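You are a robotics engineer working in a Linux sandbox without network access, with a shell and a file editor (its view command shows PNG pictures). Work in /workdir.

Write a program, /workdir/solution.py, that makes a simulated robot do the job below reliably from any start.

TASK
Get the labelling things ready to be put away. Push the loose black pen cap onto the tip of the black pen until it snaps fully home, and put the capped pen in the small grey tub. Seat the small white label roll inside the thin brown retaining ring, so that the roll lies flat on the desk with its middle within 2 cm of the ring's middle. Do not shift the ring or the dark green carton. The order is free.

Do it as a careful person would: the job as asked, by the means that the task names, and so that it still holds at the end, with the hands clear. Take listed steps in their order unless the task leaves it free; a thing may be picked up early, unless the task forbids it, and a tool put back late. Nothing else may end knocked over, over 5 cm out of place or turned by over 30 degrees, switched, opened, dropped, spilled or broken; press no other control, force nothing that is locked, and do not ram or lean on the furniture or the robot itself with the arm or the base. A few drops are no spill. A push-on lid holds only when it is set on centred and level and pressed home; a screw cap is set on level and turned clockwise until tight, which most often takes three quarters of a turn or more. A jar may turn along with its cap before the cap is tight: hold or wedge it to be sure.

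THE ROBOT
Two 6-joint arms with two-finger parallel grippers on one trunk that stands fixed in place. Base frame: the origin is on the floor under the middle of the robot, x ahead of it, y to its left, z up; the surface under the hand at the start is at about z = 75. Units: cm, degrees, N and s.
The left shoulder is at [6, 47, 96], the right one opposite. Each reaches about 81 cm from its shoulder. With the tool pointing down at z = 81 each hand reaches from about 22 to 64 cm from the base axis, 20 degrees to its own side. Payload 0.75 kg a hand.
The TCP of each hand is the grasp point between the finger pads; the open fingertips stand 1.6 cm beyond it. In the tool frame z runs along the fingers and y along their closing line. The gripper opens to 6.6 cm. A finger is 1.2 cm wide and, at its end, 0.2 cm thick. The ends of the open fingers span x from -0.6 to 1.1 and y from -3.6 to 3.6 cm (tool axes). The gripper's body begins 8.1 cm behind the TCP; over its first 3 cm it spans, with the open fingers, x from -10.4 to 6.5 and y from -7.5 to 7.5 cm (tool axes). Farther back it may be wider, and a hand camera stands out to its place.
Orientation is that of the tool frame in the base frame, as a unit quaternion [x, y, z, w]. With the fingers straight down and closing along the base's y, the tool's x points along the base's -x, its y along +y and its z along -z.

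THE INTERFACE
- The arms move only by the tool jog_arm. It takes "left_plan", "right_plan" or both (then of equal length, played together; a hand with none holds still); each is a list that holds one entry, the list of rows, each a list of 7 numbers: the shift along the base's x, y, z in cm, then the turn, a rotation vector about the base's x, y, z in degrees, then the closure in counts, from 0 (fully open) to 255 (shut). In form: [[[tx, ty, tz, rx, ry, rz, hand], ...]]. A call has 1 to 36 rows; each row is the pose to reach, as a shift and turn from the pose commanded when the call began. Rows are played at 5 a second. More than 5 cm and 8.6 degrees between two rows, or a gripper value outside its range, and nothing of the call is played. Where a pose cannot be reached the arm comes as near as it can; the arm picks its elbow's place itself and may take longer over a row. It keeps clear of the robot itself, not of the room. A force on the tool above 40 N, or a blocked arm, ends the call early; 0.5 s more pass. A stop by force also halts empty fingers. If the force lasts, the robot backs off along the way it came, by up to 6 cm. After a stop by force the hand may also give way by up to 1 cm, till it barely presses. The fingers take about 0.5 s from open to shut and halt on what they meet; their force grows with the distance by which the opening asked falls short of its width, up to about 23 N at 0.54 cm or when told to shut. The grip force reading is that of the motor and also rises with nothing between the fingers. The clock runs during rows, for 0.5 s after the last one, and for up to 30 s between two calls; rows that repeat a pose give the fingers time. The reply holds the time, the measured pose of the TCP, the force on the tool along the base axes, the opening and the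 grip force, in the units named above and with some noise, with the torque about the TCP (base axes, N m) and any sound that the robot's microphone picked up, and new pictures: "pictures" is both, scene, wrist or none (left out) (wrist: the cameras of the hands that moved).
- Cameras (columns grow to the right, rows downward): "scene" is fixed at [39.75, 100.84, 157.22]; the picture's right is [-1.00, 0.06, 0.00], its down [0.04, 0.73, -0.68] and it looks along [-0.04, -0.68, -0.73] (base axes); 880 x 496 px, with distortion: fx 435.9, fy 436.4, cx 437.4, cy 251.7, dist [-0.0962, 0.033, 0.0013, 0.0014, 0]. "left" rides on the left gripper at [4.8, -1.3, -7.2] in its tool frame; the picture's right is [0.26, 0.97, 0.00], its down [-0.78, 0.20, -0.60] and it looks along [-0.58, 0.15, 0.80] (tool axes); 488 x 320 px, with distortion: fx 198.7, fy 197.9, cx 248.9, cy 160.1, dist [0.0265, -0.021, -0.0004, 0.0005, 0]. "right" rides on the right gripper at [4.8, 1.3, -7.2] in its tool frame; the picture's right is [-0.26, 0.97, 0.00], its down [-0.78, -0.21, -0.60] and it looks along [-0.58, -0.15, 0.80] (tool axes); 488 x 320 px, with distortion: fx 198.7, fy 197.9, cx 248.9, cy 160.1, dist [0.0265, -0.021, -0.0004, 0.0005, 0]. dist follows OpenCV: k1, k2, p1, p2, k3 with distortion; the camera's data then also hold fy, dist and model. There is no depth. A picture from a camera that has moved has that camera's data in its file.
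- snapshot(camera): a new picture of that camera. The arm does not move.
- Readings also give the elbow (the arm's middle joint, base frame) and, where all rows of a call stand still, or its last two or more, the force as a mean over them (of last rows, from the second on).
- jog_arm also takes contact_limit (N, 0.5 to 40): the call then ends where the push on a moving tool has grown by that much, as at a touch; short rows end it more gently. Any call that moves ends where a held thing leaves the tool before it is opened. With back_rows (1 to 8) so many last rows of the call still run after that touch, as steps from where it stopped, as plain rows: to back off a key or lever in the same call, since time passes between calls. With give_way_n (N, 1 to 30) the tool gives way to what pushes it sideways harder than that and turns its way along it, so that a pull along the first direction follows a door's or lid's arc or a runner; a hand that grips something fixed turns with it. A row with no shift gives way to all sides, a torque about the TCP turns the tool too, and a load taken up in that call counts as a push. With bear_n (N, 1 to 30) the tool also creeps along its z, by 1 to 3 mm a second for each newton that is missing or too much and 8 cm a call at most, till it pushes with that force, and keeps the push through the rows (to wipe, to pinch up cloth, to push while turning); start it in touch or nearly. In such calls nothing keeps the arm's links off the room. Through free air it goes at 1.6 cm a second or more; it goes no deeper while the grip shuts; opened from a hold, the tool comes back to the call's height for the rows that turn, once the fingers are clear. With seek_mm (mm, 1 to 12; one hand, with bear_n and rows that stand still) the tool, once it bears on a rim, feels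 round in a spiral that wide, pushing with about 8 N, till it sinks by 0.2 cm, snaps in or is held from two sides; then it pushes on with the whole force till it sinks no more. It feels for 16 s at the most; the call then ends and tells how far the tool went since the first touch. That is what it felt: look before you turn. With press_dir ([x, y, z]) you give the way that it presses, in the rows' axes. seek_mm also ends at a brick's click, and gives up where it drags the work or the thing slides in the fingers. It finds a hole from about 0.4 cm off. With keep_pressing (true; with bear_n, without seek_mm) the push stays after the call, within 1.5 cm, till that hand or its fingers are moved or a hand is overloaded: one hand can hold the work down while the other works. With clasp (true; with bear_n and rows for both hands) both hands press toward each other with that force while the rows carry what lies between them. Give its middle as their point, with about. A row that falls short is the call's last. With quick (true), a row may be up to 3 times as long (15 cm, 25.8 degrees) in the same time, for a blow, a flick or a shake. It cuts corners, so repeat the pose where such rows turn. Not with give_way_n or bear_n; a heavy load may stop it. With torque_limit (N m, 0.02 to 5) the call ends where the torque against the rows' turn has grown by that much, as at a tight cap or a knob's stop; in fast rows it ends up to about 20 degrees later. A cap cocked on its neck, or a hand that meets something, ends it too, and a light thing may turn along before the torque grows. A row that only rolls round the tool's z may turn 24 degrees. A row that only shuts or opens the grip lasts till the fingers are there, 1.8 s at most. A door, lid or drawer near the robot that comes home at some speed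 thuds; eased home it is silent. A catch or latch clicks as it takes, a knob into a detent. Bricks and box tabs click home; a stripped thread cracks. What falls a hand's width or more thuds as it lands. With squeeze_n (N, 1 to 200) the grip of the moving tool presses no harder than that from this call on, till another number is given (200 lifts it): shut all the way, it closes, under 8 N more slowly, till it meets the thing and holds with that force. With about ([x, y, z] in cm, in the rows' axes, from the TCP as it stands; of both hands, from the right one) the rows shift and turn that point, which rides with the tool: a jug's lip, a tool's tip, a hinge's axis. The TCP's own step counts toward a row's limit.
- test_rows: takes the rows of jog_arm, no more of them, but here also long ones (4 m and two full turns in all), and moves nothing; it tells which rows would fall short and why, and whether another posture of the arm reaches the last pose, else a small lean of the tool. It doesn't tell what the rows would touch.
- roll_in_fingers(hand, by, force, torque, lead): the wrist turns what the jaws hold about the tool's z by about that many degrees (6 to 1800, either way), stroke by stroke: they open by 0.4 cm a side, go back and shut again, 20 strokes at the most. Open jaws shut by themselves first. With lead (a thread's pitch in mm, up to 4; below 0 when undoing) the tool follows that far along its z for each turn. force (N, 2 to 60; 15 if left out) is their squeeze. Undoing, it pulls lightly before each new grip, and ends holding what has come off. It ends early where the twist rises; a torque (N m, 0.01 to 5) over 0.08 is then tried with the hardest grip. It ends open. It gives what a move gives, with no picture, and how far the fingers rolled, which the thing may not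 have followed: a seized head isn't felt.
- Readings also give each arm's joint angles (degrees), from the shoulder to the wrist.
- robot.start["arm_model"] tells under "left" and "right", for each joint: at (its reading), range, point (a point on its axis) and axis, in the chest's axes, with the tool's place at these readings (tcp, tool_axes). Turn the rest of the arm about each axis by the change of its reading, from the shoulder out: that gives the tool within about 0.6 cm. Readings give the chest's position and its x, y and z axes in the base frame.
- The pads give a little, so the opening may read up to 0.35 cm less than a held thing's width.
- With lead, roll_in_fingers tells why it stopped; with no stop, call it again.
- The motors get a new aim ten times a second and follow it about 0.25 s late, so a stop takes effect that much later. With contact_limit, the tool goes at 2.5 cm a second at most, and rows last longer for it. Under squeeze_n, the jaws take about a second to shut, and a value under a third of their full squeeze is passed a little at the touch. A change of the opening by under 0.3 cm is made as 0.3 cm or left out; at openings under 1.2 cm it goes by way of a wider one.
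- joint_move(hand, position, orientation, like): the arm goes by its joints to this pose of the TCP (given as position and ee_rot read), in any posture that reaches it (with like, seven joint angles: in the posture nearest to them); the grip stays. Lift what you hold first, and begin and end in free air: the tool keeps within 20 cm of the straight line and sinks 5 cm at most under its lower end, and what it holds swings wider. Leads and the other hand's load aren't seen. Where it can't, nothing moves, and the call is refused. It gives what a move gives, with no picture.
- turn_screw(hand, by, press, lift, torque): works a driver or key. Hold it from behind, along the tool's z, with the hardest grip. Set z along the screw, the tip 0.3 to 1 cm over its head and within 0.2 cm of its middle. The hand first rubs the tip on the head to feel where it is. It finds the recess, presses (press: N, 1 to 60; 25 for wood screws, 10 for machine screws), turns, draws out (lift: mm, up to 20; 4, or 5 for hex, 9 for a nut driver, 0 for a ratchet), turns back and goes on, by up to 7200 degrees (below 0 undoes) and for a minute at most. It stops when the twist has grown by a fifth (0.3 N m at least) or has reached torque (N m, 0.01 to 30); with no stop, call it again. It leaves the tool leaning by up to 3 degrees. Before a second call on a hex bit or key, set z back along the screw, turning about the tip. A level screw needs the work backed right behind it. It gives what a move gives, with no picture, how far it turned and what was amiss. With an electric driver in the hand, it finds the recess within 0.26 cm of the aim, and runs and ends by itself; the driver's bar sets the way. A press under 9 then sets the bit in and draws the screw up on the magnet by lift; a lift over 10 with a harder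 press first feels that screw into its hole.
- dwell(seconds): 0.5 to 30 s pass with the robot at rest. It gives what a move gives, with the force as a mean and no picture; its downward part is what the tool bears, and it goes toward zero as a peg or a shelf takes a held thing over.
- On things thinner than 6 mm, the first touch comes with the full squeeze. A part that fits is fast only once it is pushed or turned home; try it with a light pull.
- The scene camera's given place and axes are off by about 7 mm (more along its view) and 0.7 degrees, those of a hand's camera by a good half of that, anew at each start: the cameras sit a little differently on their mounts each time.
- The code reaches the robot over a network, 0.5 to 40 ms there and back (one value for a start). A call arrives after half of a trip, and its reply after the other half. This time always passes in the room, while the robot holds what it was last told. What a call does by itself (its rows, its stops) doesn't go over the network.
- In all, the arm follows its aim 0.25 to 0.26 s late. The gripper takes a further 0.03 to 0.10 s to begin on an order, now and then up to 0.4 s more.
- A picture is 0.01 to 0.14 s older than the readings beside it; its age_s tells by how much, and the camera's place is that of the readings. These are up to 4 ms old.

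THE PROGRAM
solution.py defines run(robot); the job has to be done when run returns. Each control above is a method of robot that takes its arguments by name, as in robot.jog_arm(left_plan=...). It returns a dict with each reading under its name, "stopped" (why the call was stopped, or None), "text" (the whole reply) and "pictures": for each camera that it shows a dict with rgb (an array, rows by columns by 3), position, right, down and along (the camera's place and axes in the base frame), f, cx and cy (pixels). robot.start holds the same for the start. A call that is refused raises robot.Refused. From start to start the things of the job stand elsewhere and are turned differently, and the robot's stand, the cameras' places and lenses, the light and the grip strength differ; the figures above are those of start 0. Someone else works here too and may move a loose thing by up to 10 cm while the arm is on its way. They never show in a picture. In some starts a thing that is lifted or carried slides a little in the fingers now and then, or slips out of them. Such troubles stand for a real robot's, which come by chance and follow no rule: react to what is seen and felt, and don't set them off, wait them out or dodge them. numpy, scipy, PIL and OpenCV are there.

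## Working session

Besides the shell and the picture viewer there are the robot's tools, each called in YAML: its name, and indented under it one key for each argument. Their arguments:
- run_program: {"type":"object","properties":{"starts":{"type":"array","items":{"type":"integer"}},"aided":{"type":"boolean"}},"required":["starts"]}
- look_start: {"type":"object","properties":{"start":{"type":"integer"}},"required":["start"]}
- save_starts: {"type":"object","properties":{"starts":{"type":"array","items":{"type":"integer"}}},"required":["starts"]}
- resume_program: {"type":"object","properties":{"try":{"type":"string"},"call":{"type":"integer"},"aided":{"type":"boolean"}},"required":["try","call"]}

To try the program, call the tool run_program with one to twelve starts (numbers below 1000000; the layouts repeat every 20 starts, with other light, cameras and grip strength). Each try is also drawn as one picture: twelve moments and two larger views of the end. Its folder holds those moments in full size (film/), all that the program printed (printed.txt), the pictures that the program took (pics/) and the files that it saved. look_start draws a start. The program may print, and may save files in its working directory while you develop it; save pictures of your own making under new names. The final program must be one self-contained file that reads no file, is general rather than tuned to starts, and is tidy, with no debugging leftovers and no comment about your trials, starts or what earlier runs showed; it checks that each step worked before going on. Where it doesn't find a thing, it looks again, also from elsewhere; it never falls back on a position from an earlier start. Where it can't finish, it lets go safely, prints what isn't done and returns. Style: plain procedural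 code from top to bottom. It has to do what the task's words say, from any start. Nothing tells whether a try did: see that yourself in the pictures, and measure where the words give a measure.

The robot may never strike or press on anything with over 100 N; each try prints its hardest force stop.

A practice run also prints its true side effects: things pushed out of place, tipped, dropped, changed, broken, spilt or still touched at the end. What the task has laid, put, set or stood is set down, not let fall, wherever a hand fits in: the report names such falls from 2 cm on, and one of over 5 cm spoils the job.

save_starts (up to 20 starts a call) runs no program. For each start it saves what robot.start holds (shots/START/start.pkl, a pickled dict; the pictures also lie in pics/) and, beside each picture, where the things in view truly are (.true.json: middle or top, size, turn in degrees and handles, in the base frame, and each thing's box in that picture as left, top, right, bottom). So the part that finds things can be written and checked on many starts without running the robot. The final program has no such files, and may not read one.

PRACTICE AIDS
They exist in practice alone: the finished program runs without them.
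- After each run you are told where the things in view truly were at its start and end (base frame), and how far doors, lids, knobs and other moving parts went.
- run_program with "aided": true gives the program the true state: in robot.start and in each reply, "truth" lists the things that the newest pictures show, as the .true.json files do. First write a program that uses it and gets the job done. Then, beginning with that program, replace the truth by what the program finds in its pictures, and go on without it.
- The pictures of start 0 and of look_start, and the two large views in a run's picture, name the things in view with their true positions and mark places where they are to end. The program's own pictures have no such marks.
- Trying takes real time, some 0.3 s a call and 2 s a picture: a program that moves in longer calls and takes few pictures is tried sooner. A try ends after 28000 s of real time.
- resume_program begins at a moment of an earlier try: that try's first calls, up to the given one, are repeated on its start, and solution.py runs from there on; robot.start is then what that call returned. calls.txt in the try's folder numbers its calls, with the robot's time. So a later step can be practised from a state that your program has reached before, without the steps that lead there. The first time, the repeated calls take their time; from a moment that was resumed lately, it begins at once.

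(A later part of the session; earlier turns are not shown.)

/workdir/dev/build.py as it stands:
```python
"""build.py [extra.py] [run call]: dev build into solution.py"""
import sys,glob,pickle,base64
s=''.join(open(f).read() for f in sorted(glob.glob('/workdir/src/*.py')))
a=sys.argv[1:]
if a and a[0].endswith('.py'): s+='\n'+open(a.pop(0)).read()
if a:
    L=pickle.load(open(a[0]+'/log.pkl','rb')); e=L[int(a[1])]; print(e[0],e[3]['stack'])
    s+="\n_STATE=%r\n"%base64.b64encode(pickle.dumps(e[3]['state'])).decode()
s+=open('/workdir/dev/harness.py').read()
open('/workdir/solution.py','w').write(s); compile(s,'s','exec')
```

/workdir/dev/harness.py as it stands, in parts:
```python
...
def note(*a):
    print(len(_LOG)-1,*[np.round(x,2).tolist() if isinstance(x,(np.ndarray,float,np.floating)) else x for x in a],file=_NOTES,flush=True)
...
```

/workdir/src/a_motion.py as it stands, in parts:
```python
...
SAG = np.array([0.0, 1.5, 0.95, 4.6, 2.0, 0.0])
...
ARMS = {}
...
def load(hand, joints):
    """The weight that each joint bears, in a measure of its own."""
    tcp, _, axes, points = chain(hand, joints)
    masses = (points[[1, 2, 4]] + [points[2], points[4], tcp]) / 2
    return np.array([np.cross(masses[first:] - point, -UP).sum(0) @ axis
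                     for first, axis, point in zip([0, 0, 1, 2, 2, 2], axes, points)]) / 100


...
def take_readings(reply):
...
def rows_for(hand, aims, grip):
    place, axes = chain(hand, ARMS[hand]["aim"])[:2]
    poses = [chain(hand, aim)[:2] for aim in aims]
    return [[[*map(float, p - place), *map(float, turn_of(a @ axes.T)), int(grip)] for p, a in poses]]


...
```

```bash
cd /workdir; cat dev/harness.py dev/an23.py dev/an18.py dev/mont.py; cat runs/015_start5/notes.txt | cut -c1-260
```

```text
# ---- dev harness
import pickle as _pk, time as _tm, traceback as _tb, copy as _cp, sys as _sys
_LOG=[]
_NOTES=open('notes.txt','w')
def note(*a):
    print(len(_LOG)-1,*[np.round(x,2).tolist() if isinstance(x,(np.ndarray,float,np.floating)) else x for x in a],file=_NOTES,flush=True)
class _Rec:
    def __init__(s,r): s.r=r; s.start=r.start; s.Refused=r.Refused; _LOG.append(('start',{},r.start,dict(stack=[],state=_cp.deepcopy((ARMS,THINGS)))))
    def __getattr__(s,n):
        def f(**kw):
            o=getattr(s.r,n)(**kw)
            fr=_sys._getframe(1); st=[]
            while fr and fr.f_code.co_name!='run': st.append(fr.f_code.co_name); fr=fr.f_back
            _LOG.append((n,kw,o,dict(stack=st[::-1],state=_cp.deepcopy((ARMS,THINGS)),cal={h:(ARMS[h]['offset'].copy(),ARMS[h]['mount'].copy()) for h in HANDS})))
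            extra=[l for l in o['text'].split('\n') if not l.startswith(('time','left','right','chest','taken'))]
            if o['stopped'] or extra: note('REPLY',n,'/'.join(st[::-1]),o['stopped'],extra)
            return o
        return f
_run=run
def run(robot):
    if '_STATE' in globals():
        import base64
        a,t=_pk.loads(base64.b64decode(_STATE)); ARMS.update(a); THINGS.update(t)
    try: _run(_Rec(robot))
    except Exception: note(_tb.format_exc()); raise
    finally: _pk.dump(_LOG,open('log.pkl','wb')); note('cpu',_tm.process_time())
from ld import *
L=pickle.load(open(sys.argv[1]+'/log.pkl','rb')); h=sys.argv[4]
for i in range(int(sys.argv[2]),int(sys.argv[3])):
    n,kw,o,ex=L[i]
    if n=='jog_arm' and h+'_plan' in kw:
        a=ex['state'][0][h]; b=L[i+1][3]['state'][0][h]; ARMS.update(ex['state'][0])
        aim=b['aim']; tgt=aim.copy()
        for _ in range(3): tgt=aim+lag(h,tgt,a['way'])
        print(i,len(kw[h+'_plan'][0]),'want',tgt-a['read'],'got',b['read']-a['read'],'way',a['way'].astype(int),'q-a',b['read']-aim-SAG*load(h,aim))
print(load(h,aim),BAND+BAND_BY_LOAD*np.abs(load(h,aim)))
from crop import *
run=sys.argv[1]
L=pickle.load(open(run+'/log.pkl','rb')); ims={'left':[],'right':[]}
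for i,(n,kw,o,ex) in enumerate(L):
    if n=='snapshot' and kw['camera'] in HANDS and i>=int(sys.argv[2]) and (len(sys.argv)<4 or i<=int(sys.argv[3])):
        a,t=ex['state']; ARMS.update(a); v=view_of(o,kw['camera'])
        h=kw['camera']
        c=project(v,v['tcp']+v['tool']@([-2.0,0,3.5] if h=='left' else [-0.8,0,2.3]))
        im,M=crop(v,c+[0,-25],75,300,0.55); cv2.putText(im,str(i),(3,14),0,0.5,(0,255,255),1); ims[h].append(im)
out=[]
n=max(len(ims['left']),len(ims['right']))
for k in range(0,n,5):
    for h in HANDS:
        row=ims[h][k:k+5]; out+=row+[np.zeros((300,300,3),np.uint8)]*(5-len(row))
mont(out,5,'/workdir/v/a.png')
import sys,cv2,numpy as np
def mont(ims,cols,out,scale=1,gamma=1,labels=None):
    o=[]
    for i,im in enumerate(ims):
        if isinstance(im,str): im=cv2.imread(im)
        im=(255*(im/255.)**gamma).astype(np.uint8)
        if scale!=1: im=cv2.resize(im,None,fx=scale,fy=scale,interpolation=cv2.INTER_CUBIC if scale>1 else cv2.INTER_AREA)
        im=np.ascontiguousarray(im)
        if labels: cv2.putText(im,str(labels[i]),(3,14),0,0.5,(0,255,255),1)
        o.append(im)
    H=max(i.shape[0] for i in o);W=max(i.shape[1] for i in o)
    o=[cv2.copyMakeBorder(i,0,H-i.shape[0],0,W-i.shape[1],0) for i in o]
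    while len(o)%cols:o.append(o[0]*0)
    cv2.imwrite(out,np.vstack([np.hstack(o[i:i+cols]) for i in range(0,len(o),cols)]))
if __name__=='__main__':
    mont(sys.argv[4:],int(sys.argv[1]),'/workdir/v/a.png',float(sys.argv[2]),float(sys.argv[3]),[a.split('/')[-1] for a in sys.argv[4:]])
2 gauge pen 0.49 51 0.73 85 moved [-0.12, 0.05, 0.29] [-1.31, 0.01]
2 gauge cap 0.57 27 0.87 24 moved [-0.09, -0.06, 0.25] [-0.17, 0.0]
2 True [7.54, -0.08, -0.3] 1.4
10 [6.81, -0.11, 0.13] 0.3
12 gauge pen 0.48 51 0.75 86 moved [0.0, -0.0, -0.0] [-0.18, -0.08]
12 gauge cap 0.64 27 0.73 24 moved [0.0, 0.01, 0.02] [0.37, -0.0]
12 True [6.8, -0.11, 0.12] 0.8
20 [6.81, -0.12, 0.19] 0.22
22 gauge pen 0.49 51 0.75 86 moved [0.03, -0.0, 0.01] [-0.19, 0.1]
22 gauge cap 0.61 27 0.75 24 moved [-0.01, -0.0, -0.01] [0.06, -0.0]
22 True [6.79, -0.09, 0.17] 0.38
30 [7.01, 0.04, -0.08] 0.32
31 F 0 [6.76, -0.14, 0.07] 0.49 L [-0.03, -0.03, -0.0] R [-0.07, 0.05, 0.13] [-17.6, 10.6, 0.9] [-6.6, -6.5, 4.3] 0.87 0.95
32 F 0 [6.51, -0.07, -0.13] 0.24 L [-0.02, -0.06, 0.05] R [-0.17, 0.03, 0.01] [-23.4, 12.9, 1.9] [-11.8, -12.4, 1.0] 0.87 0.95
34 [([44.4, 9.3, 93.9], 174.0, 88), ([44.2, 1.3, 94.0], -1.0, 89)]
35 F 0 [6.16, 0.11, -0.09] 0.37 L [-0.05, -0.03, 0.06] R [-0.06, 0.15, -0.09] [-19.1, 10.0, 2.2] [-13.2, -11.1, 1.8] 0.87 0.95
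36 F 0 [5.96, 0.2, 0.08] 0.32 L [-0.01, -0.04, 0.1] R [0.18, -0.0, -0.0] [-13.4, 9.7, 2.6] [-9.0, -9.2, 2.1] 0.87 0.95
38 [([44.4, 9.0, 94.0], 173.0, 88), ([44.5, 1.6, 94.1], -1.0, 89)]
39 F 0 [5.87, 0.05, 0.24] 0.21 L [-0.07, 0.07, -0.07] R [0.13, 0.0, 0.05] [-24.7, 12.8, 0.5] [7.8, 6.1, -5.4] 0.87 0.95
40 F 0 [5.75, -0.17, 0.01] 0.3 L [0.03, 0.01, -0.14] R [-0.05, -0.02, 0.0] [-2.3, 1.3, -5.7] [8.3, 8.7, -4.3] 0.87 0.95
42 [([44.5, 8.9, 93.7], 174.0, 88), ([44.3, 1.6, 94.0], -1.0, 89)]
43 F 0 [5.55, 0.0, -0.2] 0.68 L [0.15, 0.01, 0.02] R [0.01, 0.05, -0.13] [-21.0, 11.1, 1.3] [-12.9, -13.6, 2.4] 0.87 0.95
44 F 0 [5.24, 0.08, -0.09] 0.22 L [0.01, -0.08, 0.0] R [-0.03, 0.07, -0.1] [27.2, -11.7, -3.9] [14.4, 14.2, -3.6] 0.87 0.95
46 [([44.4, 8.7, 93.8], 173.0, 88), ([44.3, 1.9, 93.9], -1.0, 89)]
47 F 0 [5.22, 0.06, -0.08] 0.2 L [0.0, 0.03, -0.02] R [-0.02, -0.11, -0.08] [27.6, -10.6, -4.6] [-10.0, -12.5, 0.3] 0.87 0.95
48 F 2 [5.18, 0.04, -0.06] 0.16 L [0.01, 0.05, 0.08] R [0.01, -0.07, 0.01] [9.7, 1.2, -6.2] [-12.5, -15.2, 2.0] 0.87 0.95
50 [([44.4, 8.7, 94.0], 174.0, 88), ([44.4, 1.9, 94.0], -1.0, 89)]
51 F 4 [5.2, 0.06, -0.04] 0.65 L [0.08, 0.1, 0.09] R [0.1, -0.08, 0.04] [-24.0, 18.9, 1.9] [-7.9, -14.7, 2.0] 0.87 0.95
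52 REPLY jog_arm glide/follow None ['heard: snap']
52 F 6 [5.09, 0.04, -0.04] 0.68 L [0.1, 0.08, 0.13] R [0.11, 0.03, 0.09] [-17.3, 18.4, 2.1] [-7.4, -16.0, 2.0] 0.87 0.95
54 [([44.5, 8.7, 94.0], 173.0, 88), ([44.5, 2.0, 94.1], -1.0, 89)]
55 F 6 [5.11, 0.05, -0.03] 0.71 L [-0.04, 0.09, 0.05] R [-0.05, -0.09, -0.02] [-25.9, 21.7, 1.0] [-13.0, -20.0, 0.9] 0.87 0.95
56 F 8 [5.07, -0.01, -0.01] 0.42 L [0.12, 0.09, -0.1] R [0.13, -0.04, -0.07] [12.8, 9.6, 6.0] [-4.7, -17.5, 3.1] 0.87 0.95
58 [([44.5, 8.6, 93.8], 172.0, 88), ([44.5, 2.0, 93.9], -1.0, 88)]
59 F 10 [5.1, 0.02, -0.01] 0.38 L [0.07, 0.09, 0.06] R [0.08, -0.11, 0.03] [10.4, 9.9, -5.4] [14.7, 3.9, -3.5] 0.87 0.95
60 F 12 [5.11, 0.01, -0.0] 0.12 L [0.05, 0.06, 0.1] R [0.07, -0.11, 0.08] [-16.4, 26.6, 2.6] [-6.8, -20.4, 2.9] 0.87 0.95
62 [([44.5, 8.6, 94.0], 173.0, 88), ([44.4, 2.0, 94.1], 0.0, 89)]
63 F 14 [5.04, 0.03, -0.0] 0.15 L [0.08, -0.02, 0.02] R [0.09, -0.11, 0.0] [-21.7, 30.4, 2.0] [-14.2, -31.0, 1.5] 0.87 0.95
64 F 16 [5.01, 0.05, 0.01] 0.33 L [0.06, 0.0, -0.03] R [0.11, -0.12, -0.04] [31.5, 8.9, -3.7] [-14.8, -35.9, 1.8] 0.87 0.95
66 [([44.5, 8.6, 93.8], 173.0, 88), ([44.5, 1.9, 94.0], 0.0, 88)]
67 F 18 [4.92, 0.08, 0.08] 0.28 L [0.06, 0.05, 0.1] R [0.18, -0.03, 0.07] [2.6, 23.2, -7.8] [0.8, -22.2, 6.5] 0.87 0.95
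68 REPLY jog_arm glide/follow stopped in row 1 (left hand): the force on the tool passed its limit at 40 N (the readings are from after the stop); the commanded pose is now the measured one ['stops so far: 1, the hardest at 40 N', 'stopped in row 1 (left hand)
68 F 18 [4.66, 0.05, -0.09] 0.28 L [-0.05, 0.01, 0.15] R [-0.12, 0.11, 0.03] [7.6, -2.4, 0.5] [-0.5, -0.4, 0.9] 0.87 0.92
70 [([44.4, 8.6, 94.1], 177.0, 89), ([44.2, 1.9, 94.0], -1.0, 89)]
70 cpu 1.3
```

```bash
cd /workdir/dev; python3 an23.py ../runs/015_start5 2 46 right | cut -c1-220; python3 an23.py ../runs/015_start5 2 46 left | cut -c1-220
```

```text
3 1 want [ 0.48  1.18 -3.04 -7.37  1.63  7.08] got [ 0.48  1.28 -3.49 -7.43  1.67  7.46] way [ 1  1 -1 -1  1  1] q-a [-0.39 -0.6  -0.02  1.54 -0.01 -1.45]
4 1 want [ 0.   -0.11  0.45  0.07 -0.04 -0.38] got [ 0.14  0.03  0.48 -0.09 -0.33 -0.23] way [ 1 -1  1  1 -1 -1] q-a [-0.25  1.84 -0.63  1.1   0.14 -1.07]
5 1 want [-0.14 -0.14 -0.02  0.15  0.29 -0.16] got [-0.02 -0.33  0.16  0.35 -0.   -0.21] way [-1 -1  1  1  1 -1] q-a [ 0.11  1.62 -0.45  1.33 -0.53 -1.16]
6 1 want [-0.12  0.19 -0.18 -0.2   0.29  0.06] got [-0.23 -0.01 -0.16 -0.33  0.67  0.16] way [-1  1 -1 -1  1  1] q-a [-0.02 -0.87  0.25  1.45 -0.09 -1.34]
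7 1 want [ 0.11  0.21 -0.02  0.13 -0.38 -0.1 ] got [-0.    0.09 -0.31 -0.56  0.11  0.53] way [ 1  1 -1  1 -1 -1] q-a [-0.37 -0.95 -0.04  0.48  0.76 -0.44]
8 1 want [ 0.11  0.12  0.29  0.7  -0.49 -0.63] got [ 0.14  0.04  0.55  0.66 -0.59 -0.79] way [ 1  1  1  1 -1 -1] q-a [-0.32 -1.   -0.43  0.66  0.57 -0.75]
9 1 want [-0.03  0.08 -0.26  0.04  0.1   0.16] got [-0.07  0.05 -0.09  0.11  0.35  0.53] way [-1  1 -1  1  1  1] q-a [-0.1  -1.02  0.4   0.74  0.4  -0.65]
10 1 want [ 0.03  0.03 -0.17 -0.08 -0.25 -0.36] got [ 0.08  0.08 -0.16  0.15 -0.64 -1.38] way [ 1  1 -1 -1 -1 -1] q-a [-0.3  -0.96  0.37  1.26  0.39 -1.44]
13 1 want [ 0.19 -0.19  0.78  0.14 -1.11  0.38] got [ 0.15 -0.05  0.79 -0.04 -0.88  0.67] way [ 1 -1  1  1 -1  1] q-a [-0.36  1.48 -0.35  0.73  0.7  -0.91]
14 1 want [ 0.05 -0.14 -0.01  0.18 -0.23 -0.28] got [ 0.02 -0.08  0.26  1.91 -0.84 -2.06] way [ 1 -1  1  1 -1 -1] q-a [-0.37  1.52 -0.09  2.5   0.04 -2.45]
15 1 want [ 0.02 -0.06 -0.26 -1.73  0.61  1.78] got [-0.03 -0.02 -0.42 -1.28  1.09  1.09] way [ 1 -1 -1 -1  1  1] q-a [-0.43  1.54  0.41  2.    0.21 -2.14]
16 1 want [ 0.06 -0.04  0.16 -0.46 -0.48  0.69] got [ 0.12 -0.07  0.04 -0.77 -0.52  0.94] way [ 1 -1  1 -1 -1  1] q-a [-0.35  1.51 -0.4   1.59  0.51 -1.68]
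17 1 want [-0.06  0.03  0.12  0.31  0.04 -0.25] got [ 0.01 -0.02  0.44  1.04 -0.11 -0.96] way [-1 -1  1  1  1 -1] q-a [-0.04  1.47 -0.05  2.08 -0.07 -2.15]
18 1 want [-0.07  0.05 -0.32 -0.72  0.15  0.71] got [ 0.01 -0.04 -0.24 -2.1  -0.23  2.18] way [-1  1 -1 -1  1  1] q-a [ 0.03 -0.93  0.68  0.76 -0.42 -0.75]
19 1 want [-0.08  0.09 -0.07  1.38  0.39 -1.47] got [-0.06  0.1  -0.24  1.04  0.52 -1.36] way [-1  1 -1  1  1 -1] q-a [ 0.03 -0.9   0.5   1.02 -0.21 -1.33]
20 1 want [-0.02 -0.01  0.17  0.33 -0.13 -0.1 ] got [ 0.01 -0.02  0.08  0.53 -0.32 -0.12] way [-1  1  1  1 -1 -1] q-a [ 0.06 -0.91 -0.27  1.28  0.02 -1.36]
23 1 want [ 0.05 -0.08  0.27 -0.69 -0.03  0.51] got [ 0.03 -0.01  0.07 -1.49  0.17  1.45] way [ 1 -1  1 -1 -1  1] q-a [-0.23  1.47 -0.46  0.75  0.24 -0.72]
24 1 want [ 0.02 -0.07  0.2   0.79 -0.19 -0.93] got [-0.   -0.   -0.07  0.12  0.12 -0.05] way [ 1 -1  1  1 -1 -1] q-a [-0.24  1.52 -0.69  0.09  0.51  0.  ]
25 1 want [ 0.02 -0.06  0.27  0.67 -0.31 -0.88] got [-0.05  0.    0.18  1.24 -0.34 -1.43] way [ 1 -1  1  1 -1 -1] q-a [-0.3   1.58 -0.72  0.85  0.42 -0.95]
26 1 want [ 0.06 -0.07  0.08 -0.57  0.03  0.54] got [ 0.09 -0.01  0.04 -0.08 -0.27  0.13] way [ 1 -1  1 -1 -1  1] q-a [-0.27  1.62 -0.74  1.52  0.13 -1.55]
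27 1 want [-0.02 -0.06  0.04 -0.49  0.3   0.42] got [ 0.07 -0.05  0.22 -0.95  0.32  0.91] way [ 1 -1  1 -1  1  1] q-a [-0.18  1.62 -0.55  0.96 -0.23 -0.97]
28 1 want [-0.09 -0.01 -0.18  0.47 -0.02 -0.49] got [-0.21 -0.02 -0.12  0.65  0.42 -0.77] way [-1 -1 -1  1  1 -1] q-a [-0.06  1.6   0.18  0.94  0.2  -1.05]
29 1 want [ 0.12  0.01 -0.06 -0.18 -0.44  0.26] got [ 0.   -0.   -0.1   1.03 -0.94 -0.81] way [ 1 -1 -1 -1 -1  1] q-a [-0.41  1.59  0.12  2.41  0.06 -2.36]
30 1 want [ 0.12  0.01  0.05 -1.22  0.5   1.08] got [ 0.05 -0.05  0.2  -1.64  0.74  1.38] way [ 1 -1  1 -1  1  1] q-a [-0.46  1.53 -0.43  1.26 -0.04 -1.47]
31 1 want [ 0.04  0.13 -0.19  0.52 -0.13 -0.31] got [ 0.05 -0.03  0.07  2.04 -0.39 -1.78] way [ 1  1 -1  1 -1 -1] q-a [-0.44 -0.93  0.52  2.56  0.09 -2.69]
32 1 want [ 0.09  0.32 -0.52 -1.85  0.28  1.86] got [ 0.28  0.17 -0.36 -2.35  0.25  2.42] way [ 1  1 -1 -1  1  1] q-a [-0.25 -1.04  0.63  1.32 -0.32 -1.45]
35 1 want [-0.09  0.31 -0.42  0.16  0.04 -0.14] got [ 0.03  0.55 -0.68  0.12  0.15 -0.1 ] way [-1  1 -1  1  1 -1] q-a [ 0.08 -0.78  0.34  1.08 -0.2  -1.22]
36 1 want [ 0.03 -0.01 -0.12 -0.43 -0.08  0.53] got [-0.1   0.18 -0.42 -0.55 -0.01  0.73] way [-1  1 -1 -1 -1  1] q-a [-0.07 -0.63  0.09  1.27  0.28 -1.32]
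39 1 want [ 0.22 -0.06  0.08 -0.17 -0.05  0.13] got [ 0.14  0.    0.    0.18 -0.25 -0.38] way [ 1 -1  1 -1 -1  1] q-a [-0.38  1.72 -0.65  1.65  0.07 -1.88]
40 1 want [ 0.12 -0.   -0.02 -0.48  0.2   0.67] got [ 0.17 -0.08  0.04 -0.9   0.22  1.21] way [ 1 -1  1 -1  1  1] q-a [-0.31  1.63 -0.57  1.16 -0.31 -1.23]
43 1 want [-0.01  0.16 -0.2   0.26 -0.01 -0.35] got [-0.18  0.47 -0.59  0.9   0.72 -1.01] way [ 1  1 -1  1  1 -1] q-a [-0.49 -0.37 -0.25  1.58  0.41 -1.7 ]
44 1 want [ 0.25 -0.18  0.17 -0.92 -0.7   1.  ] got [ 0.37 -0.04  0.08 -1.32 -0.77  1.54] way [ 1 -1  1 -1 -1  1] q-a [-0.34  2.05 -0.99  1.32  0.54 -1.28]
[ 0.    0.94  0.49 -0.02  0.06 -0.  ] [0.13 1.14 0.36 0.15 0.22 0.15]
31 1 want [ 0.03  0.03 -0.05  0.01 -0.01  0.03] got [ 0.08  0.03 -0.07 -0.02 -0.01 -0.01] way [ 1  1 -1 -1 -1  1] q-a [-0.43 -0.83  0.66  0.58  0.15 -0.82]
32 1 want [ 0.06  0.11 -0.21  0.08 -0.04  0.2 ] got [ 0.15  0.11 -0.39 -0.03 -0.02  0.31] way [ 1  1 -1  1 -1  1] q-a [-0.34 -0.84  0.49  0.18  0.17 -0.69]
35 1 want [ 0.03  0.13 -0.07  0.16 -0.06  0.05] got [ 0.12  0.05 -0.17 -0.01 -0.01  0.07] way [ 1  1 -1  1 -1  1] q-a [-0.27 -0.91  0.43  0.03  0.22 -0.7 ]
36 1 want [ 0.08  0.24 -0.24  0.23 -0.11  0.2 ] got [ 0.11  0.02 -0.02  0.28 -0.32  0.1 ] way [ 1  1 -1  1 -1  1] q-a [-0.26 -1.12  0.67  0.12 -0.01 -0.8 ]
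39 1 want [ 0.06  0.33 -0.42 -0.02  0.18  0.23] got [ 0.    0.45 -0.34  0.13  0.48  0.24] way [ 1  1 -1  1  1  1] q-a [-0.33 -0.96  0.7   0.26 -0.1  -0.78]
40 1 want [ 0.1  -0.08 -0.17 -0.13 -0.32  0.05] got [ 0.07 -0.09  0.11 -0.13 -0.59 -0.12] way [ 1 -1 -1 -1 -1  1] q-a [-0.35  1.48  0.96  0.53 -0.01 -0.95]
43 1 want [ 0.09  0.07 -0.39  0.02  0.26  0.25] got [ 0.09  0.33 -1.21 -0.39  0.46  0.62] way [ 1  1 -1 -1  1  1] q-a [-0.34 -0.73  0.09  0.11 -0.18 -0.55]
44 1 want [ 0.1  -0.16  0.61  0.45 -0.24 -0.24] got [ 0.16  0.13  0.13  0.52 -0.01 -0.31] way [ 1 -1  1  1 -1 -1] q-a [-0.28  1.98 -0.78 -0.02  0.45 -0.39]
[ 0.    1.06  0.42 -0.09 -0.02  0.  ] [0.13 1.22 0.36 0.15 0.22 0.15]
```

```bash
cd /workdir; cat > dev/t5.py <<'E'
def step(robot,h,d,rows=1,hold=0):
    arm=ARMS[h]; q=arm['read'].copy(); new=arm['aim']+d
    aims=list(np.linspace(arm['aim'],new,rows+1)[1:])+[new]*hold
    r=take_readings(robot.jog_arm(**{h+'_plan':rows_for(h,aims,arm['grip'])})); arm['aim']=new
    note(h[0],rows,hold,np.array(d,float),'got',arm['read']-q,'u',arm['read']-new-SAG*load(h,new),r['time'])
def run(robot):
    Z=np.zeros(6); E=np.eye(6)
    for h in ('right','left'):
        note(ARMS[h]['read'],ARMS[h]['way'])
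        s=-ARMS[h]['way'][1]
        for rows,hold in ((1,0),(4,3)):
            step(robot,h,Z); step(robot,h,E[1]*2.2*s,rows,hold); step(robot,h,Z); step(robot,h,Z,3)
            step(robot,h,-E[1]*2.2*s,rows,hold); step(robot,h,Z); step(robot,h,Z,3)
        for k in range(12): step(robot,h,E[2]*0.12)
        for k in range(14): step(robot,h,-E[2]*0.12,2,2)
E
python3 dev/build.py dev/t5.py runs/012_start5 83
```

```text
snapshot ['look']
```

resume_program:
  try: "012_start5"
  call: 83
  aided: true

```text
start 5: the program ran to its end; ended at 206 s after 80 calls; force stops 0; side effects: pen is still touched; pen/cap is still touched; picture: runs/016_start5/film.png
truly, at the start (base frame, cm): gel pen middle [52.0, 4.2, 85.8], turned -90.0 degrees; desk waste tub middle [40.2, 20.3, 78.0], turned 127.0 degrees; small label roll middle [48.3, -15.9, 76.8], turned -111.0 degrees; bare desk strip top [42.7, 13.0, 75.0], turned -90.0 degrees; pen cap middle [47.7, -3.5, 85.7], turned 0.0 degrees; brown rubber band middle [36.4, -14.5, 75.1], turned -89.0 degrees; sealed cragfil carton middle [48.0, 0.0, 80.1], turned -90.0 degrees; tester switch middle [64.4, -24.6, 78.9], turned to -12.0 degrees (shut -12.0, open 12.0); bare phone screen middle [66.2, 13.5, 75.4], turned -93.0 degrees; silicone work mat middle [67.5, 13.0, 75.1], turned -89.0 degrees; protective film middle [66.9, 22.4, 75.6], its own corners [[58.4, 25.4, 75.6], [58.9, 18.5, 75.6], [74.6, 19.6, 75.6], [74.1, 26.5, 75.6]], 100% lying open; filmed phone screen middle [66.5, 22.5, 75.4], turned -86.0 degrees; test key middle [69.8, -24.6, 78.8], slid to -0.0 (shut 0.0, open 0.2); contact bar middle [74.2, -6.9, 85.2], turned to 110.0 degrees (shut 0.0, open 110.0); lot h pouch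 middle [67.1, 3.2, 75.6]; screen tester middle [71.0, -19.0, 77.4], turned -90.0 degrees
truly, at the end (base frame, cm): gel pen middle [44.3, 9.5, 93.8], turned 174.0 degrees; desk waste tub middle [40.2, 20.3, 78.0], turned 127.0 degrees; small label roll middle [48.3, -15.9, 76.8], turned -111.0 degrees; bare desk strip top [42.7, 13.0, 75.0], turned -90.0 degrees; pen cap middle [43.8, 0.7, 95.4], turned 0.0 degrees; sealed cragfil carton middle [48.0, 0.0, 80.1], turned -90.0 degrees; brown rubber band middle [36.4, -14.5, 75.1], turned -89.0 degrees; bare phone screen middle [66.2, 13.5, 75.4], turned -93.0 degrees; silicone work mat middle [67.5, 13.0, 75.1], turned -89.0 degrees; lot h pouch middle [67.1, 3.2, 75.6]; protective film middle [66.9, 22.4, 75.6], its own corners [[58.4, 25.4, 75.6], [58.9, 18.5, 75.6], [74.6, 19.6, 75.6], [74.1, 26.5, 75.6]], 100% lying open; filmed phone screen middle [66.5, 22.5, 75.4], turned -86.0 degrees; contact bar middle [74.2, -6.9, 85.2], turned to 110.0 degrees (shut 0.0, open 110.0); tester switch middle [64.4, -24.6, 78.9], turned to -12.0 degrees (shut -12.0, open 12.0); screen tester middle [71.0, -19.0, 77.4], turned -90.0 degrees; lot k pouch middle [67.1, 37.3, 77.2]
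truly, parts that move: tester switch turns from -12 (shut) to 12 (open) degrees: -12 at the start, -12 to -12 on the way, -12 at the end; test key slides from 0 (shut) to 2 (open) mm: -0 at the start, -0 to -0 on the way, -0 at the end; contact bar turns from 0 (shut) to 110 (open) degrees: 110 at the start, 110 to 110 on the way, 110 at the end
```

```bash
cd /workdir; cat runs/016*/notes.txt | cut -c1-200
```

```text
0 [46.31, 25.37, 91.2, 47.63, 19.86, 82.18] [1.0, -1.0, 1.0, -1.0, 1.0, 1.0]
1 r 1 0 [0.0, 0.0, 0.0, 0.0, 0.0, 0.0] got [0.0, -0.03, 0.03, 0.0, -0.0, -0.0] u [-0.39, 1.56, -0.26, 1.5, -0.03, -1.76] 123.8
2 r 1 0 [0.0, 2.2, 0.0, 0.0, 0.0, 0.0] got [-0.03, 0.01, -0.0, 0.83, 0.1, -0.52] u [-0.42, -0.65, -0.26, 2.33, 0.07, -2.28] 124.5
3 r 1 0 [0.0, 0.0, 0.0, 0.0, 0.0, 0.0] got [0.02, -0.01, 0.11, 0.17, -0.08, -0.18] u [-0.41, -0.66, -0.15, 2.5, -0.01, -2.46] 125.2
4 r 3 0 [0.0, 0.0, 0.0, 0.0, 0.0, 0.0] got [0.02, 0.03, -0.02, -0.35, 0.03, 0.43] u [-0.39, -0.63, -0.17, 2.15, 0.03, -2.02] 126.4
5 r 1 0 [-0.0, -2.2, -0.0, -0.0, -0.0, -0.0] got [-0.01, -0.17, 0.15, -1.15, -0.01, 0.9] u [-0.4, 1.42, -0.02, 1.0, 0.02, -1.13] 127.1
6 r 1 0 [0.0, 0.0, 0.0, 0.0, 0.0, 0.0] got [-0.04, -0.03, 0.02, 0.12, 0.09, -0.28] u [-0.43, 1.39, 0.0, 1.12, 0.11, -1.41] 127.8
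7 r 3 0 [0.0, 0.0, 0.0, 0.0, 0.0, 0.0] got [0.0, -0.05, 0.02, -0.06, 0.02, 0.07] u [-0.43, 1.34, 0.02, 1.05, 0.13, -1.34] 128.9
8 r 1 0 [0.0, 0.0, 0.0, 0.0, 0.0, 0.0] got [0.01, -0.02, 0.01, -0.03, -0.0, 0.03] u [-0.42, 1.32, 0.03, 1.03, 0.13, -1.31] 129.7
9 r 4 3 [0.0, 2.2, 0.0, 0.0, 0.0, 0.0] got [0.05, 0.06, -0.0, 0.85, 0.43, -0.87] u [-0.38, -0.85, 0.04, 1.87, 0.56, -2.17] 131.6
10 r 1 0 [0.0, 0.0, 0.0, 0.0, 0.0, 0.0] got [-0.01, 0.01, -0.02, -0.01, 0.01, 0.0] u [-0.39, -0.84, 0.02, 1.87, 0.57, -2.17] 132.3
11 r 3 0 [0.0, 0.0, 0.0, 0.0, 0.0, 0.0] got [-0.01, 0.01, -0.02, -0.01, 0.01, 0.0] u [-0.39, -0.82, -0.0, 1.86, 0.58, -2.17] 133.4
12 r 4 3 [-0.0, -2.2, -0.0, -0.0, -0.0, -0.0] got [0.09, -0.02, 0.02, -0.77, -0.4, 1.12] u [-0.3, 1.38, 0.01, 1.09, 0.18, -1.05] 135.3
13 r 1 0 [0.0, 0.0, 0.0, 0.0, 0.0, 0.0] got [0.01, -0.03, 0.01, -0.06, 0.01, 0.07] u [-0.29, 1.35, 0.02, 1.04, 0.19, -0.99] 136.1
14 r 3 0 [0.0, 0.0, 0.0, 0.0, 0.0, 0.0] got [0.01, -0.03, 0.01, -0.06, 0.01, 0.07] u [-0.29, 1.32, 0.02, 0.98, 0.2, -0.92] 137.2
15 r 1 0 [0.0, 0.0, 0.12, 0.0, 0.0, 0.0] got [0.08, -0.03, 0.11, 0.2, -0.24, -0.3] u [-0.21, 1.29, 0.01, 1.18, -0.04, -1.22] 137.9
16 r 1 0 [0.0, 0.0, 0.12, 0.0, 0.0, 0.0] got [-0.01, -0.03, 0.07, 0.09, -0.02, -0.1] u [-0.21, 1.27, -0.04, 1.27, -0.06, -1.32] 138.6
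17 r 1 0 [0.0, 0.0, 0.12, 0.0, 0.0, 0.0] got [-0.02, -0.04, 0.11, 0.95, -0.09, -0.97] u [-0.23, 1.23, -0.05, 2.21, -0.15, -2.29] 139.3
18 r 1 0 [0.0, 0.0, 0.12, 0.0, 0.0, 0.0] got [0.05, 0.0, -0.13, -1.93, 0.22, 1.65] u [-0.18, 1.23, -0.3, 0.28, 0.07, -0.64] 140.0
19 r 1 0 [0.0, 0.0, 0.12, 0.0, 0.0, 0.0] got [-0.04, -0.02, 0.06, 0.69, 0.01, -0.46] u [-0.22, 1.21, -0.36, 0.97, 0.08, -1.1] 140.8
20 r 1 0 [0.0, 0.0, 0.12, 0.0, 0.0, 0.0] got [0.03, -0.03, 0.0, -0.08, -0.0, 0.1] u [-0.19, 1.18, -0.47, 0.89, 0.08, -1.0] 141.5
21 r 1 0 [0.0, 0.0, 0.12, 0.0, 0.0, 0.0] got [0.0, -0.02, 0.06, 0.42, 0.05, -0.17] u [-0.19, 1.17, -0.53, 1.32, 0.13, -1.16] 142.2
22 r 1 0 [0.0, 0.0, 0.12, 0.0, 0.0, 0.0] got [-0.03, 0.04, 0.07, 0.35, 0.15, -0.46] u [-0.22, 1.21, -0.58, 1.67, 0.28, -1.62] 142.9
23 r 1 0 [0.0, 0.0, 0.12, 0.0, 0.0, 0.0] got [-0.04, -0.07, 0.39, -0.04, -0.03, -0.22] u [-0.26, 1.14, -0.31, 1.62, 0.25, -1.84] 143.6
24 r 1 0 [0.0, 0.0, 0.12, 0.0, 0.0, 0.0] got [0.01, -0.03, 0.12, 0.16, -0.07, -0.17] u [-0.25, 1.11, -0.31, 1.79, 0.19, -2.01] 144.3
25 r 1 0 [0.0, 0.0, 0.12, 0.0, 0.0, 0.0] got [0.07, 0.02, 0.09, -0.09, -0.04, 0.12] u [-0.18, 1.13, -0.34, 1.7, 0.14, -1.9] 145.1
26 r 1 0 [0.0, 0.0, 0.12, 0.0, 0.0, 0.0] got [-0.05, -0.06, 0.34, -0.64, -0.06, 0.74] u [-0.22, 1.06, -0.12, 1.06, 0.08, -1.16] 145.8
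27 r 2 2 [-0.0, -0.0, -0.12, -0.0, -0.0, -0.0] got [0.04, -0.05, 0.08, 0.28, -0.16, -0.19] u [-0.19, 1.01, 0.08, 1.33, -0.08, -1.35] 147.1
28 r 2 2 [-0.0, -0.0, -0.12, -0.0, -0.0, -0.0] got [-0.1, 0.0, -0.04, 0.35, 0.23, -0.48] u [-0.29, 1.01, 0.16, 1.68, 0.15, -1.83] 148.4
29 r 2 2 [-0.0, -0.0, -0.12, -0.0, -0.0, -0.0] got [0.06, -0.05, -0.01, -0.62, -0.15, 0.55] u [-0.22, 0.96, 0.27, 1.06, -0.0, -1.28] 149.8
30 r 2 2 [-0.0, -0.0, -0.12, -0.0, -0.0, -0.0] got [0.02, -0.0, -0.24, -0.49, 0.15, 0.53] u [-0.21, 0.96, 0.15, 0.56, 0.15, -0.75] 151.1
31 r 2 2 [-0.0, -0.0, -0.12, -0.0, -0.0, -0.0] got [-0.06, 0.0, -0.18, -0.2, 0.22, 0.05] u [-0.26, 0.96, 0.09, 0.36, 0.37, -0.7] 152.4
32 r 2 2 [-0.0, -0.0, -0.12, -0.0, -0.0, -0.0] got [0.06, -0.06, -0.04, -0.06, -0.05, 0.11] u [-0.2, 0.91, 0.17, 0.3, 0.32, -0.59] 153.7
33 r 2 2 [-0.0, -0.0, -0.12, -0.0, -0.0, -0.0] got [0.01, -0.02, -0.22, 0.73, -0.2, -0.7] u [-0.19, 0.89, 0.07, 1.03, 0.12, -1.29] 155.0
34 r 2 2 [-0.0, -0.0, -0.12, -0.0, -0.0, -0.0] got [-0.01, -0.04, 0.06, -0.18, -0.08, 0.11] u [-0.2, 0.85, 0.25, 0.85, 0.04, -1.18] 156.3
35 r 2 2 [-0.0, -0.0, -0.12, -0.0, -0.0, -0.0] got [-0.02, 0.03, -0.54, -0.78, 0.29, 0.84] u [-0.22, 0.87, -0.17, 0.07, 0.34, -0.34] 157.7
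36 r 2 2 [-0.0, -0.0, -0.12, -0.0, -0.0, -0.0] got [0.0, -0.06, -0.01, 0.75, -0.0, -0.55] u [-0.22, 0.81, -0.07, 0.82, 0.33, -0.89] 159.0
37 r 2 2 [-0.0, -0.0, -0.12, -0.0, -0.0, -0.0] got [0.02, -0.03, -0.0, -0.31, -0.06, -0.01] u [-0.2, 0.78, 0.05, 0.51, 0.28, -0.9] 160.3
38 r 2 2 [-0.0, -0.0, -0.12, -0.0, -0.0, -0.0] got [-0.01, -0.04, 0.06, -0.18, -0.09, 0.39] u [-0.2, 0.73, 0.23, 0.33, 0.19, -0.51] 161.7
39 r 2 2 [-0.0, -0.0, -0.12, -0.0, -0.0, -0.0] got [0.03, 0.04, -0.19, -0.33, 0.09, 0.36] u [-0.18, 0.77, 0.16, 0.0, 0.28, -0.15] 163.0
40 r 2 2 [-0.0, -0.0, -0.12, -0.0, -0.0, -0.0] got [0.03, -0.08, 0.01, -0.05, -0.09, -0.06] u [-0.15, 0.69, 0.29, -0.05, 0.18, -0.21] 164.3
40 [24.99, 47.97, 59.38, 61.78, 92.56, 130.0] [1.0, 1.0, -1.0, -1.0, -1.0, 1.0]
41 l 1 0 [0.0, 0.0, 0.0, 0.0, 0.0, 0.0] got [-0.0, 0.01, 0.01, -0.0, -0.01, -0.01] u [-0.28, -0.19, 0.24, 0.57, -0.12, -0.73] 165.0
42 l 1 0 [-0.0, -2.2, -0.0, -0.0, -0.0, -0.0] got [0.03, -0.31, 0.08, -0.23, -0.07, 0.13] u [-0.25, 1.71, 0.31, 0.35, -0.2, -0.6] 165.7
43 l 1 0 [0.0, 0.0, 0.0, 0.0, 0.0, 0.0] got [0.0, 0.03, -0.17, -0.01, 0.15, -0.01] u [-0.25, 1.74, 0.14, 0.34, -0.05, -0.62] 166.5
44 l 3 0 [0.0, 0.0, 0.0, 0.0, 0.0, 0.0] got [0.03, -0.08, -0.0, -0.12, -0.06, 0.14] u [-0.22, 1.66, 0.14, 0.22, -0.12, -0.48] 167.6
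45 l 1 0 [0.0, 2.2, 0.0, 0.0, 0.0, 0.0] got [-0.01, -0.01, 0.02, -0.0, 0.0, -0.01] u [-0.23, -0.56, 0.17, 0.22, -0.1, -0.49] 168.3
46 l 1 0 [0.0, 0.0, 0.0, 0.0, 0.0, 0.0] got [0.01, 0.01, -0.02, 0.0, -0.0, 0.01] u [-0.22, -0.55, 0.15, 0.22, -0.11, -0.48] 169.0
47 l 3 0 [0.0, 0.0, 0.0, 0.0, 0.0, 0.0] got [-0.0, 0.01, 0.01, -0.0, -0.01, -0.01] u [-0.22, -0.54, 0.15, 0.22, -0.11, -0.49] 170.2
48 l 1 0 [0.0, 0.0, 0.0, 0.0, 0.0, 0.0] got [0.01, 0.01, -0.02, 0.0, -0.0, 0.01] u [-0.21, -0.53, 0.13, 0.22, -0.12, -0.48] 170.9
49 l 4 3 [-0.0, -2.2, -0.0, -0.0, -0.0, -0.0] got [-0.0, 0.0, -0.08, 0.12, 0.13, 0.21] u [-0.21, 1.69, 0.04, 0.34, 0.0, -0.27] 172.8
50 l 1 0 [0.0, 0.0, 0.0, 0.0, 0.0, 0.0] got [0.02, -0.15, 0.1, -0.09, -0.17, 0.04] u [-0.19, 1.54, 0.15, 0.25, -0.16, -0.23] 173.5
51 l 3 0 [0.0, 0.0, 0.0, 0.0, 0.0, 0.0] got [-0.03, -0.02, -0.08, -0.0, 0.07, 0.08] u [-0.22, 1.52, 0.07, 0.24, -0.09, -0.15] 174.6
52 l 4 3 [0.0, 2.2, 0.0, 0.0, 0.0, 0.0] got [-0.01, 0.05, 0.01, 0.14, 0.05, -0.3] u [-0.23, -0.65, 0.08, 0.38, -0.04, -0.45] 176.6
53 l 1 0 [0.0, 0.0, 0.0, 0.0, 0.0, 0.0] got [0.0, 0.06, -0.08, -0.03, 0.1, 0.07] u [-0.23, -0.58, 0.0, 0.35, 0.06, -0.38] 177.3
54 l 3 0 [0.0, 0.0, 0.0, 0.0, 0.0, 0.0] got [0.0, -0.01, 0.05, -0.0, -0.02, -0.03] u [-0.23, -0.6, 0.05, 0.35, 0.04, -0.41] 178.4
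55 l 1 0 [0.0, 0.0, 0.12, 0.0, 0.0, 0.0] got [-0.0, 0.01, 0.01, -0.0, -0.01, -0.02] u [-0.23, -0.58, -0.06, 0.35, 0.03, -0.43] 179.1
56 l 1 0 [0.0, 0.0, 0.12, 0.0, 0.0, 0.0] got [0.03, -0.03, 0.17, -0.04, -0.06, -0.2] u [-0.19, -0.61, -0.01, 0.31, -0.03, -0.63] 179.8
57 l 1 0 [0.0, 0.0, 0.12, 0.0, 0.0, 0.0] got [-0.01, -0.03, 0.12, 0.06, -0.01, 0.14] u [-0.21, -0.64, -0.01, 0.37, -0.04, -0.49] 180.6
58 l 1 0 [0.0, 0.0, 0.12, 0.0, 0.0, 0.0] got [0.01, 0.04, -0.1, -0.06, 0.06, 0.17] u [-0.2, -0.6, -0.23, 0.31, 0.03, -0.31] 181.3
59 l 1 0 [0.0, 0.0, 0.12, 0.0, 0.0, 0.0] got [0.0, 0.01, 0.01, -0.0, -0.01, -0.01] u [-0.2, -0.59, -0.35, 0.31, 0.02, -0.33] 182.0
60 l 1 0 [0.0, 0.0, 0.12, 0.0, 0.0, 0.0] got [-0.03, -0.01, 0.2, 0.1, 0.02, -0.04] u [-0.22, -0.59, -0.27, 0.41, 0.04, -0.37] 182.7
61 l 1 0 [0.0, 0.0, 0.12, 0.0, 0.0, 0.0] got [0.03, -0.04, 0.15, -0.09, -0.11, -0.09] u [-0.2, -0.63, -0.24, 0.32, -0.07, -0.45] 183.4
62 l 1 0 [0.0, 0.0, 0.12, 0.0, 0.0, 0.0] got [-0.01, 0.09, 0.24, 0.04, 0.12, -0.04] u [-0.2, -0.54, -0.11, 0.36, 0.06, -0.49] 184.2
63 l 1 0 [0.0, 0.0, 0.12, 0.0, 0.0, 0.0] got [-0.0, -0.01, 0.05, -0.02, -0.01, 0.16] u [-0.21, -0.55, -0.18, 0.34, 0.05, -0.33] 184.9
64 l 1 0 [0.0, 0.0, 0.12, 0.0, 0.0, 0.0] got [-0.01, 0.08, 0.26, 0.05, 0.11, -0.23] u [-0.22, -0.47, -0.05, 0.39, 0.16, -0.56] 185.6
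65 l 1 0 [0.0, 0.0, 0.12, 0.0, 0.0, 0.0] got [0.0, -0.01, 0.05, -0.0, -0.03, -0.04] u [-0.21, -0.48, -0.11, 0.39, 0.14, -0.6] 186.3
66 l 1 0 [0.0, 0.0, 0.12, 0.0, 0.0, 0.0] got [0.03, -0.11, 0.25, -0.07, -0.21, 0.02] u [-0.18, -0.58, 0.02, 0.32, -0.07, -0.58] 187.0
67 l 2 2 [-0.0, -0.0, -0.12, -0.0, -0.0, -0.0] got [0.0, 0.06, -0.08, -0.03, 0.1, 0.07] u [-0.18, -0.52, 0.06, 0.29, 0.02, -0.5] 188.4
68 l 2 2 [-0.0, -0.0, -0.12, -0.0, -0.0, -0.0] got [-0.0, 0.01, 0.01, -0.0, -0.01, -0.01] u [-0.18, -0.51, 0.18, 0.29, 0.02, -0.52] 189.7
69 l 2 2 [-0.0, -0.0, -0.12, -0.0, -0.0, -0.0] got [0.01, 0.01, -0.02, 0.0, -0.0, 0.01] u [-0.17, -0.5, 0.28, 0.3, 0.01, -0.5] 191.0
70 l 2 2 [-0.0, -0.0, -0.12, -0.0, -0.0, -0.0] got [0.0, -0.01, -0.01, 0.0, 0.01, 0.01] u [-0.17, -0.51, 0.4, 0.3, 0.02, -0.49] 192.3
71 l 2 2 [-0.0, -0.0, -0.12, -0.0, -0.0, -0.0] got [-0.0, -0.05, 0.09, 0.03, -0.11, -0.09] u [-0.17, -0.56, 0.61, 0.32, -0.09, -0.59] 193.7
72 l 2 2 [-0.0, -0.0, -0.12, -0.0, -0.0, -0.0] got [-0.01, -0.03, -0.09, 0.03, -0.03, 0.04] u [-0.18, -0.59, 0.64, 0.35, -0.13, -0.54] 195.0
73 l 2 2 [-0.0, -0.0, -0.12, -0.0, -0.0, -0.0] got [0.01, 0.12, -0.35, -0.04, 0.14, 0.12] u [-0.17, -0.47, 0.41, 0.32, 0.02, -0.42] 196.3
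74 l 2 2 [-0.0, -0.0, -0.12, -0.0, -0.0, -0.0] got [-0.01, -0.03, -0.12, 0.05, -0.02, -0.12] u [-0.18, -0.5, 0.4, 0.36, -0.0, -0.55] 197.6
75 l 2 2 [-0.0, -0.0, -0.12, -0.0, -0.0, -0.0] got [0.0, 0.04, -0.11, 0.0, 0.04, 0.07] u [-0.18, -0.46, 0.41, 0.37, 0.03, -0.48] 198.9
76 l 2 2 [-0.0, -0.0, -0.12, -0.0, -0.0, -0.0] got [0.04, -0.02, -0.13, 0.05, -0.05, 0.09] u [-0.14, -0.48, 0.39, 0.41, -0.02, -0.39] 200.3
77 l 2 2 [-0.0, -0.0, -0.12, -0.0, -0.0, -0.0] got [0.01, 0.07, -0.19, -0.04, 0.09, 0.03] u [-0.13, -0.41, 0.32, 0.37, 0.06, -0.36] 201.6
78 l 2 2 [-0.0, -0.0, -0.12, -0.0, -0.0, -0.0] got [0.01, 0.02, -0.07, 0.0, 0.02, 0.05] u [-0.13, -0.39, 0.37, 0.38, 0.09, -0.31] 202.9
79 l 2 2 [-0.0, -0.0, -0.12, -0.0, -0.0, -0.0] got [-0.03, 0.01, -0.03, 0.06, -0.01, -0.1] u [-0.15, -0.38, 0.45, 0.43, 0.07, -0.41] 204.2
80 l 2 2 [-0.0, -0.0, -0.12, -0.0, -0.0, -0.0] got [0.02, -0.05, -0.01, -0.12, -0.07, 0.1] u [-0.14, -0.43, 0.57, 0.31, 0.01, -0.31] 205.5
80 cpu 0.85
```

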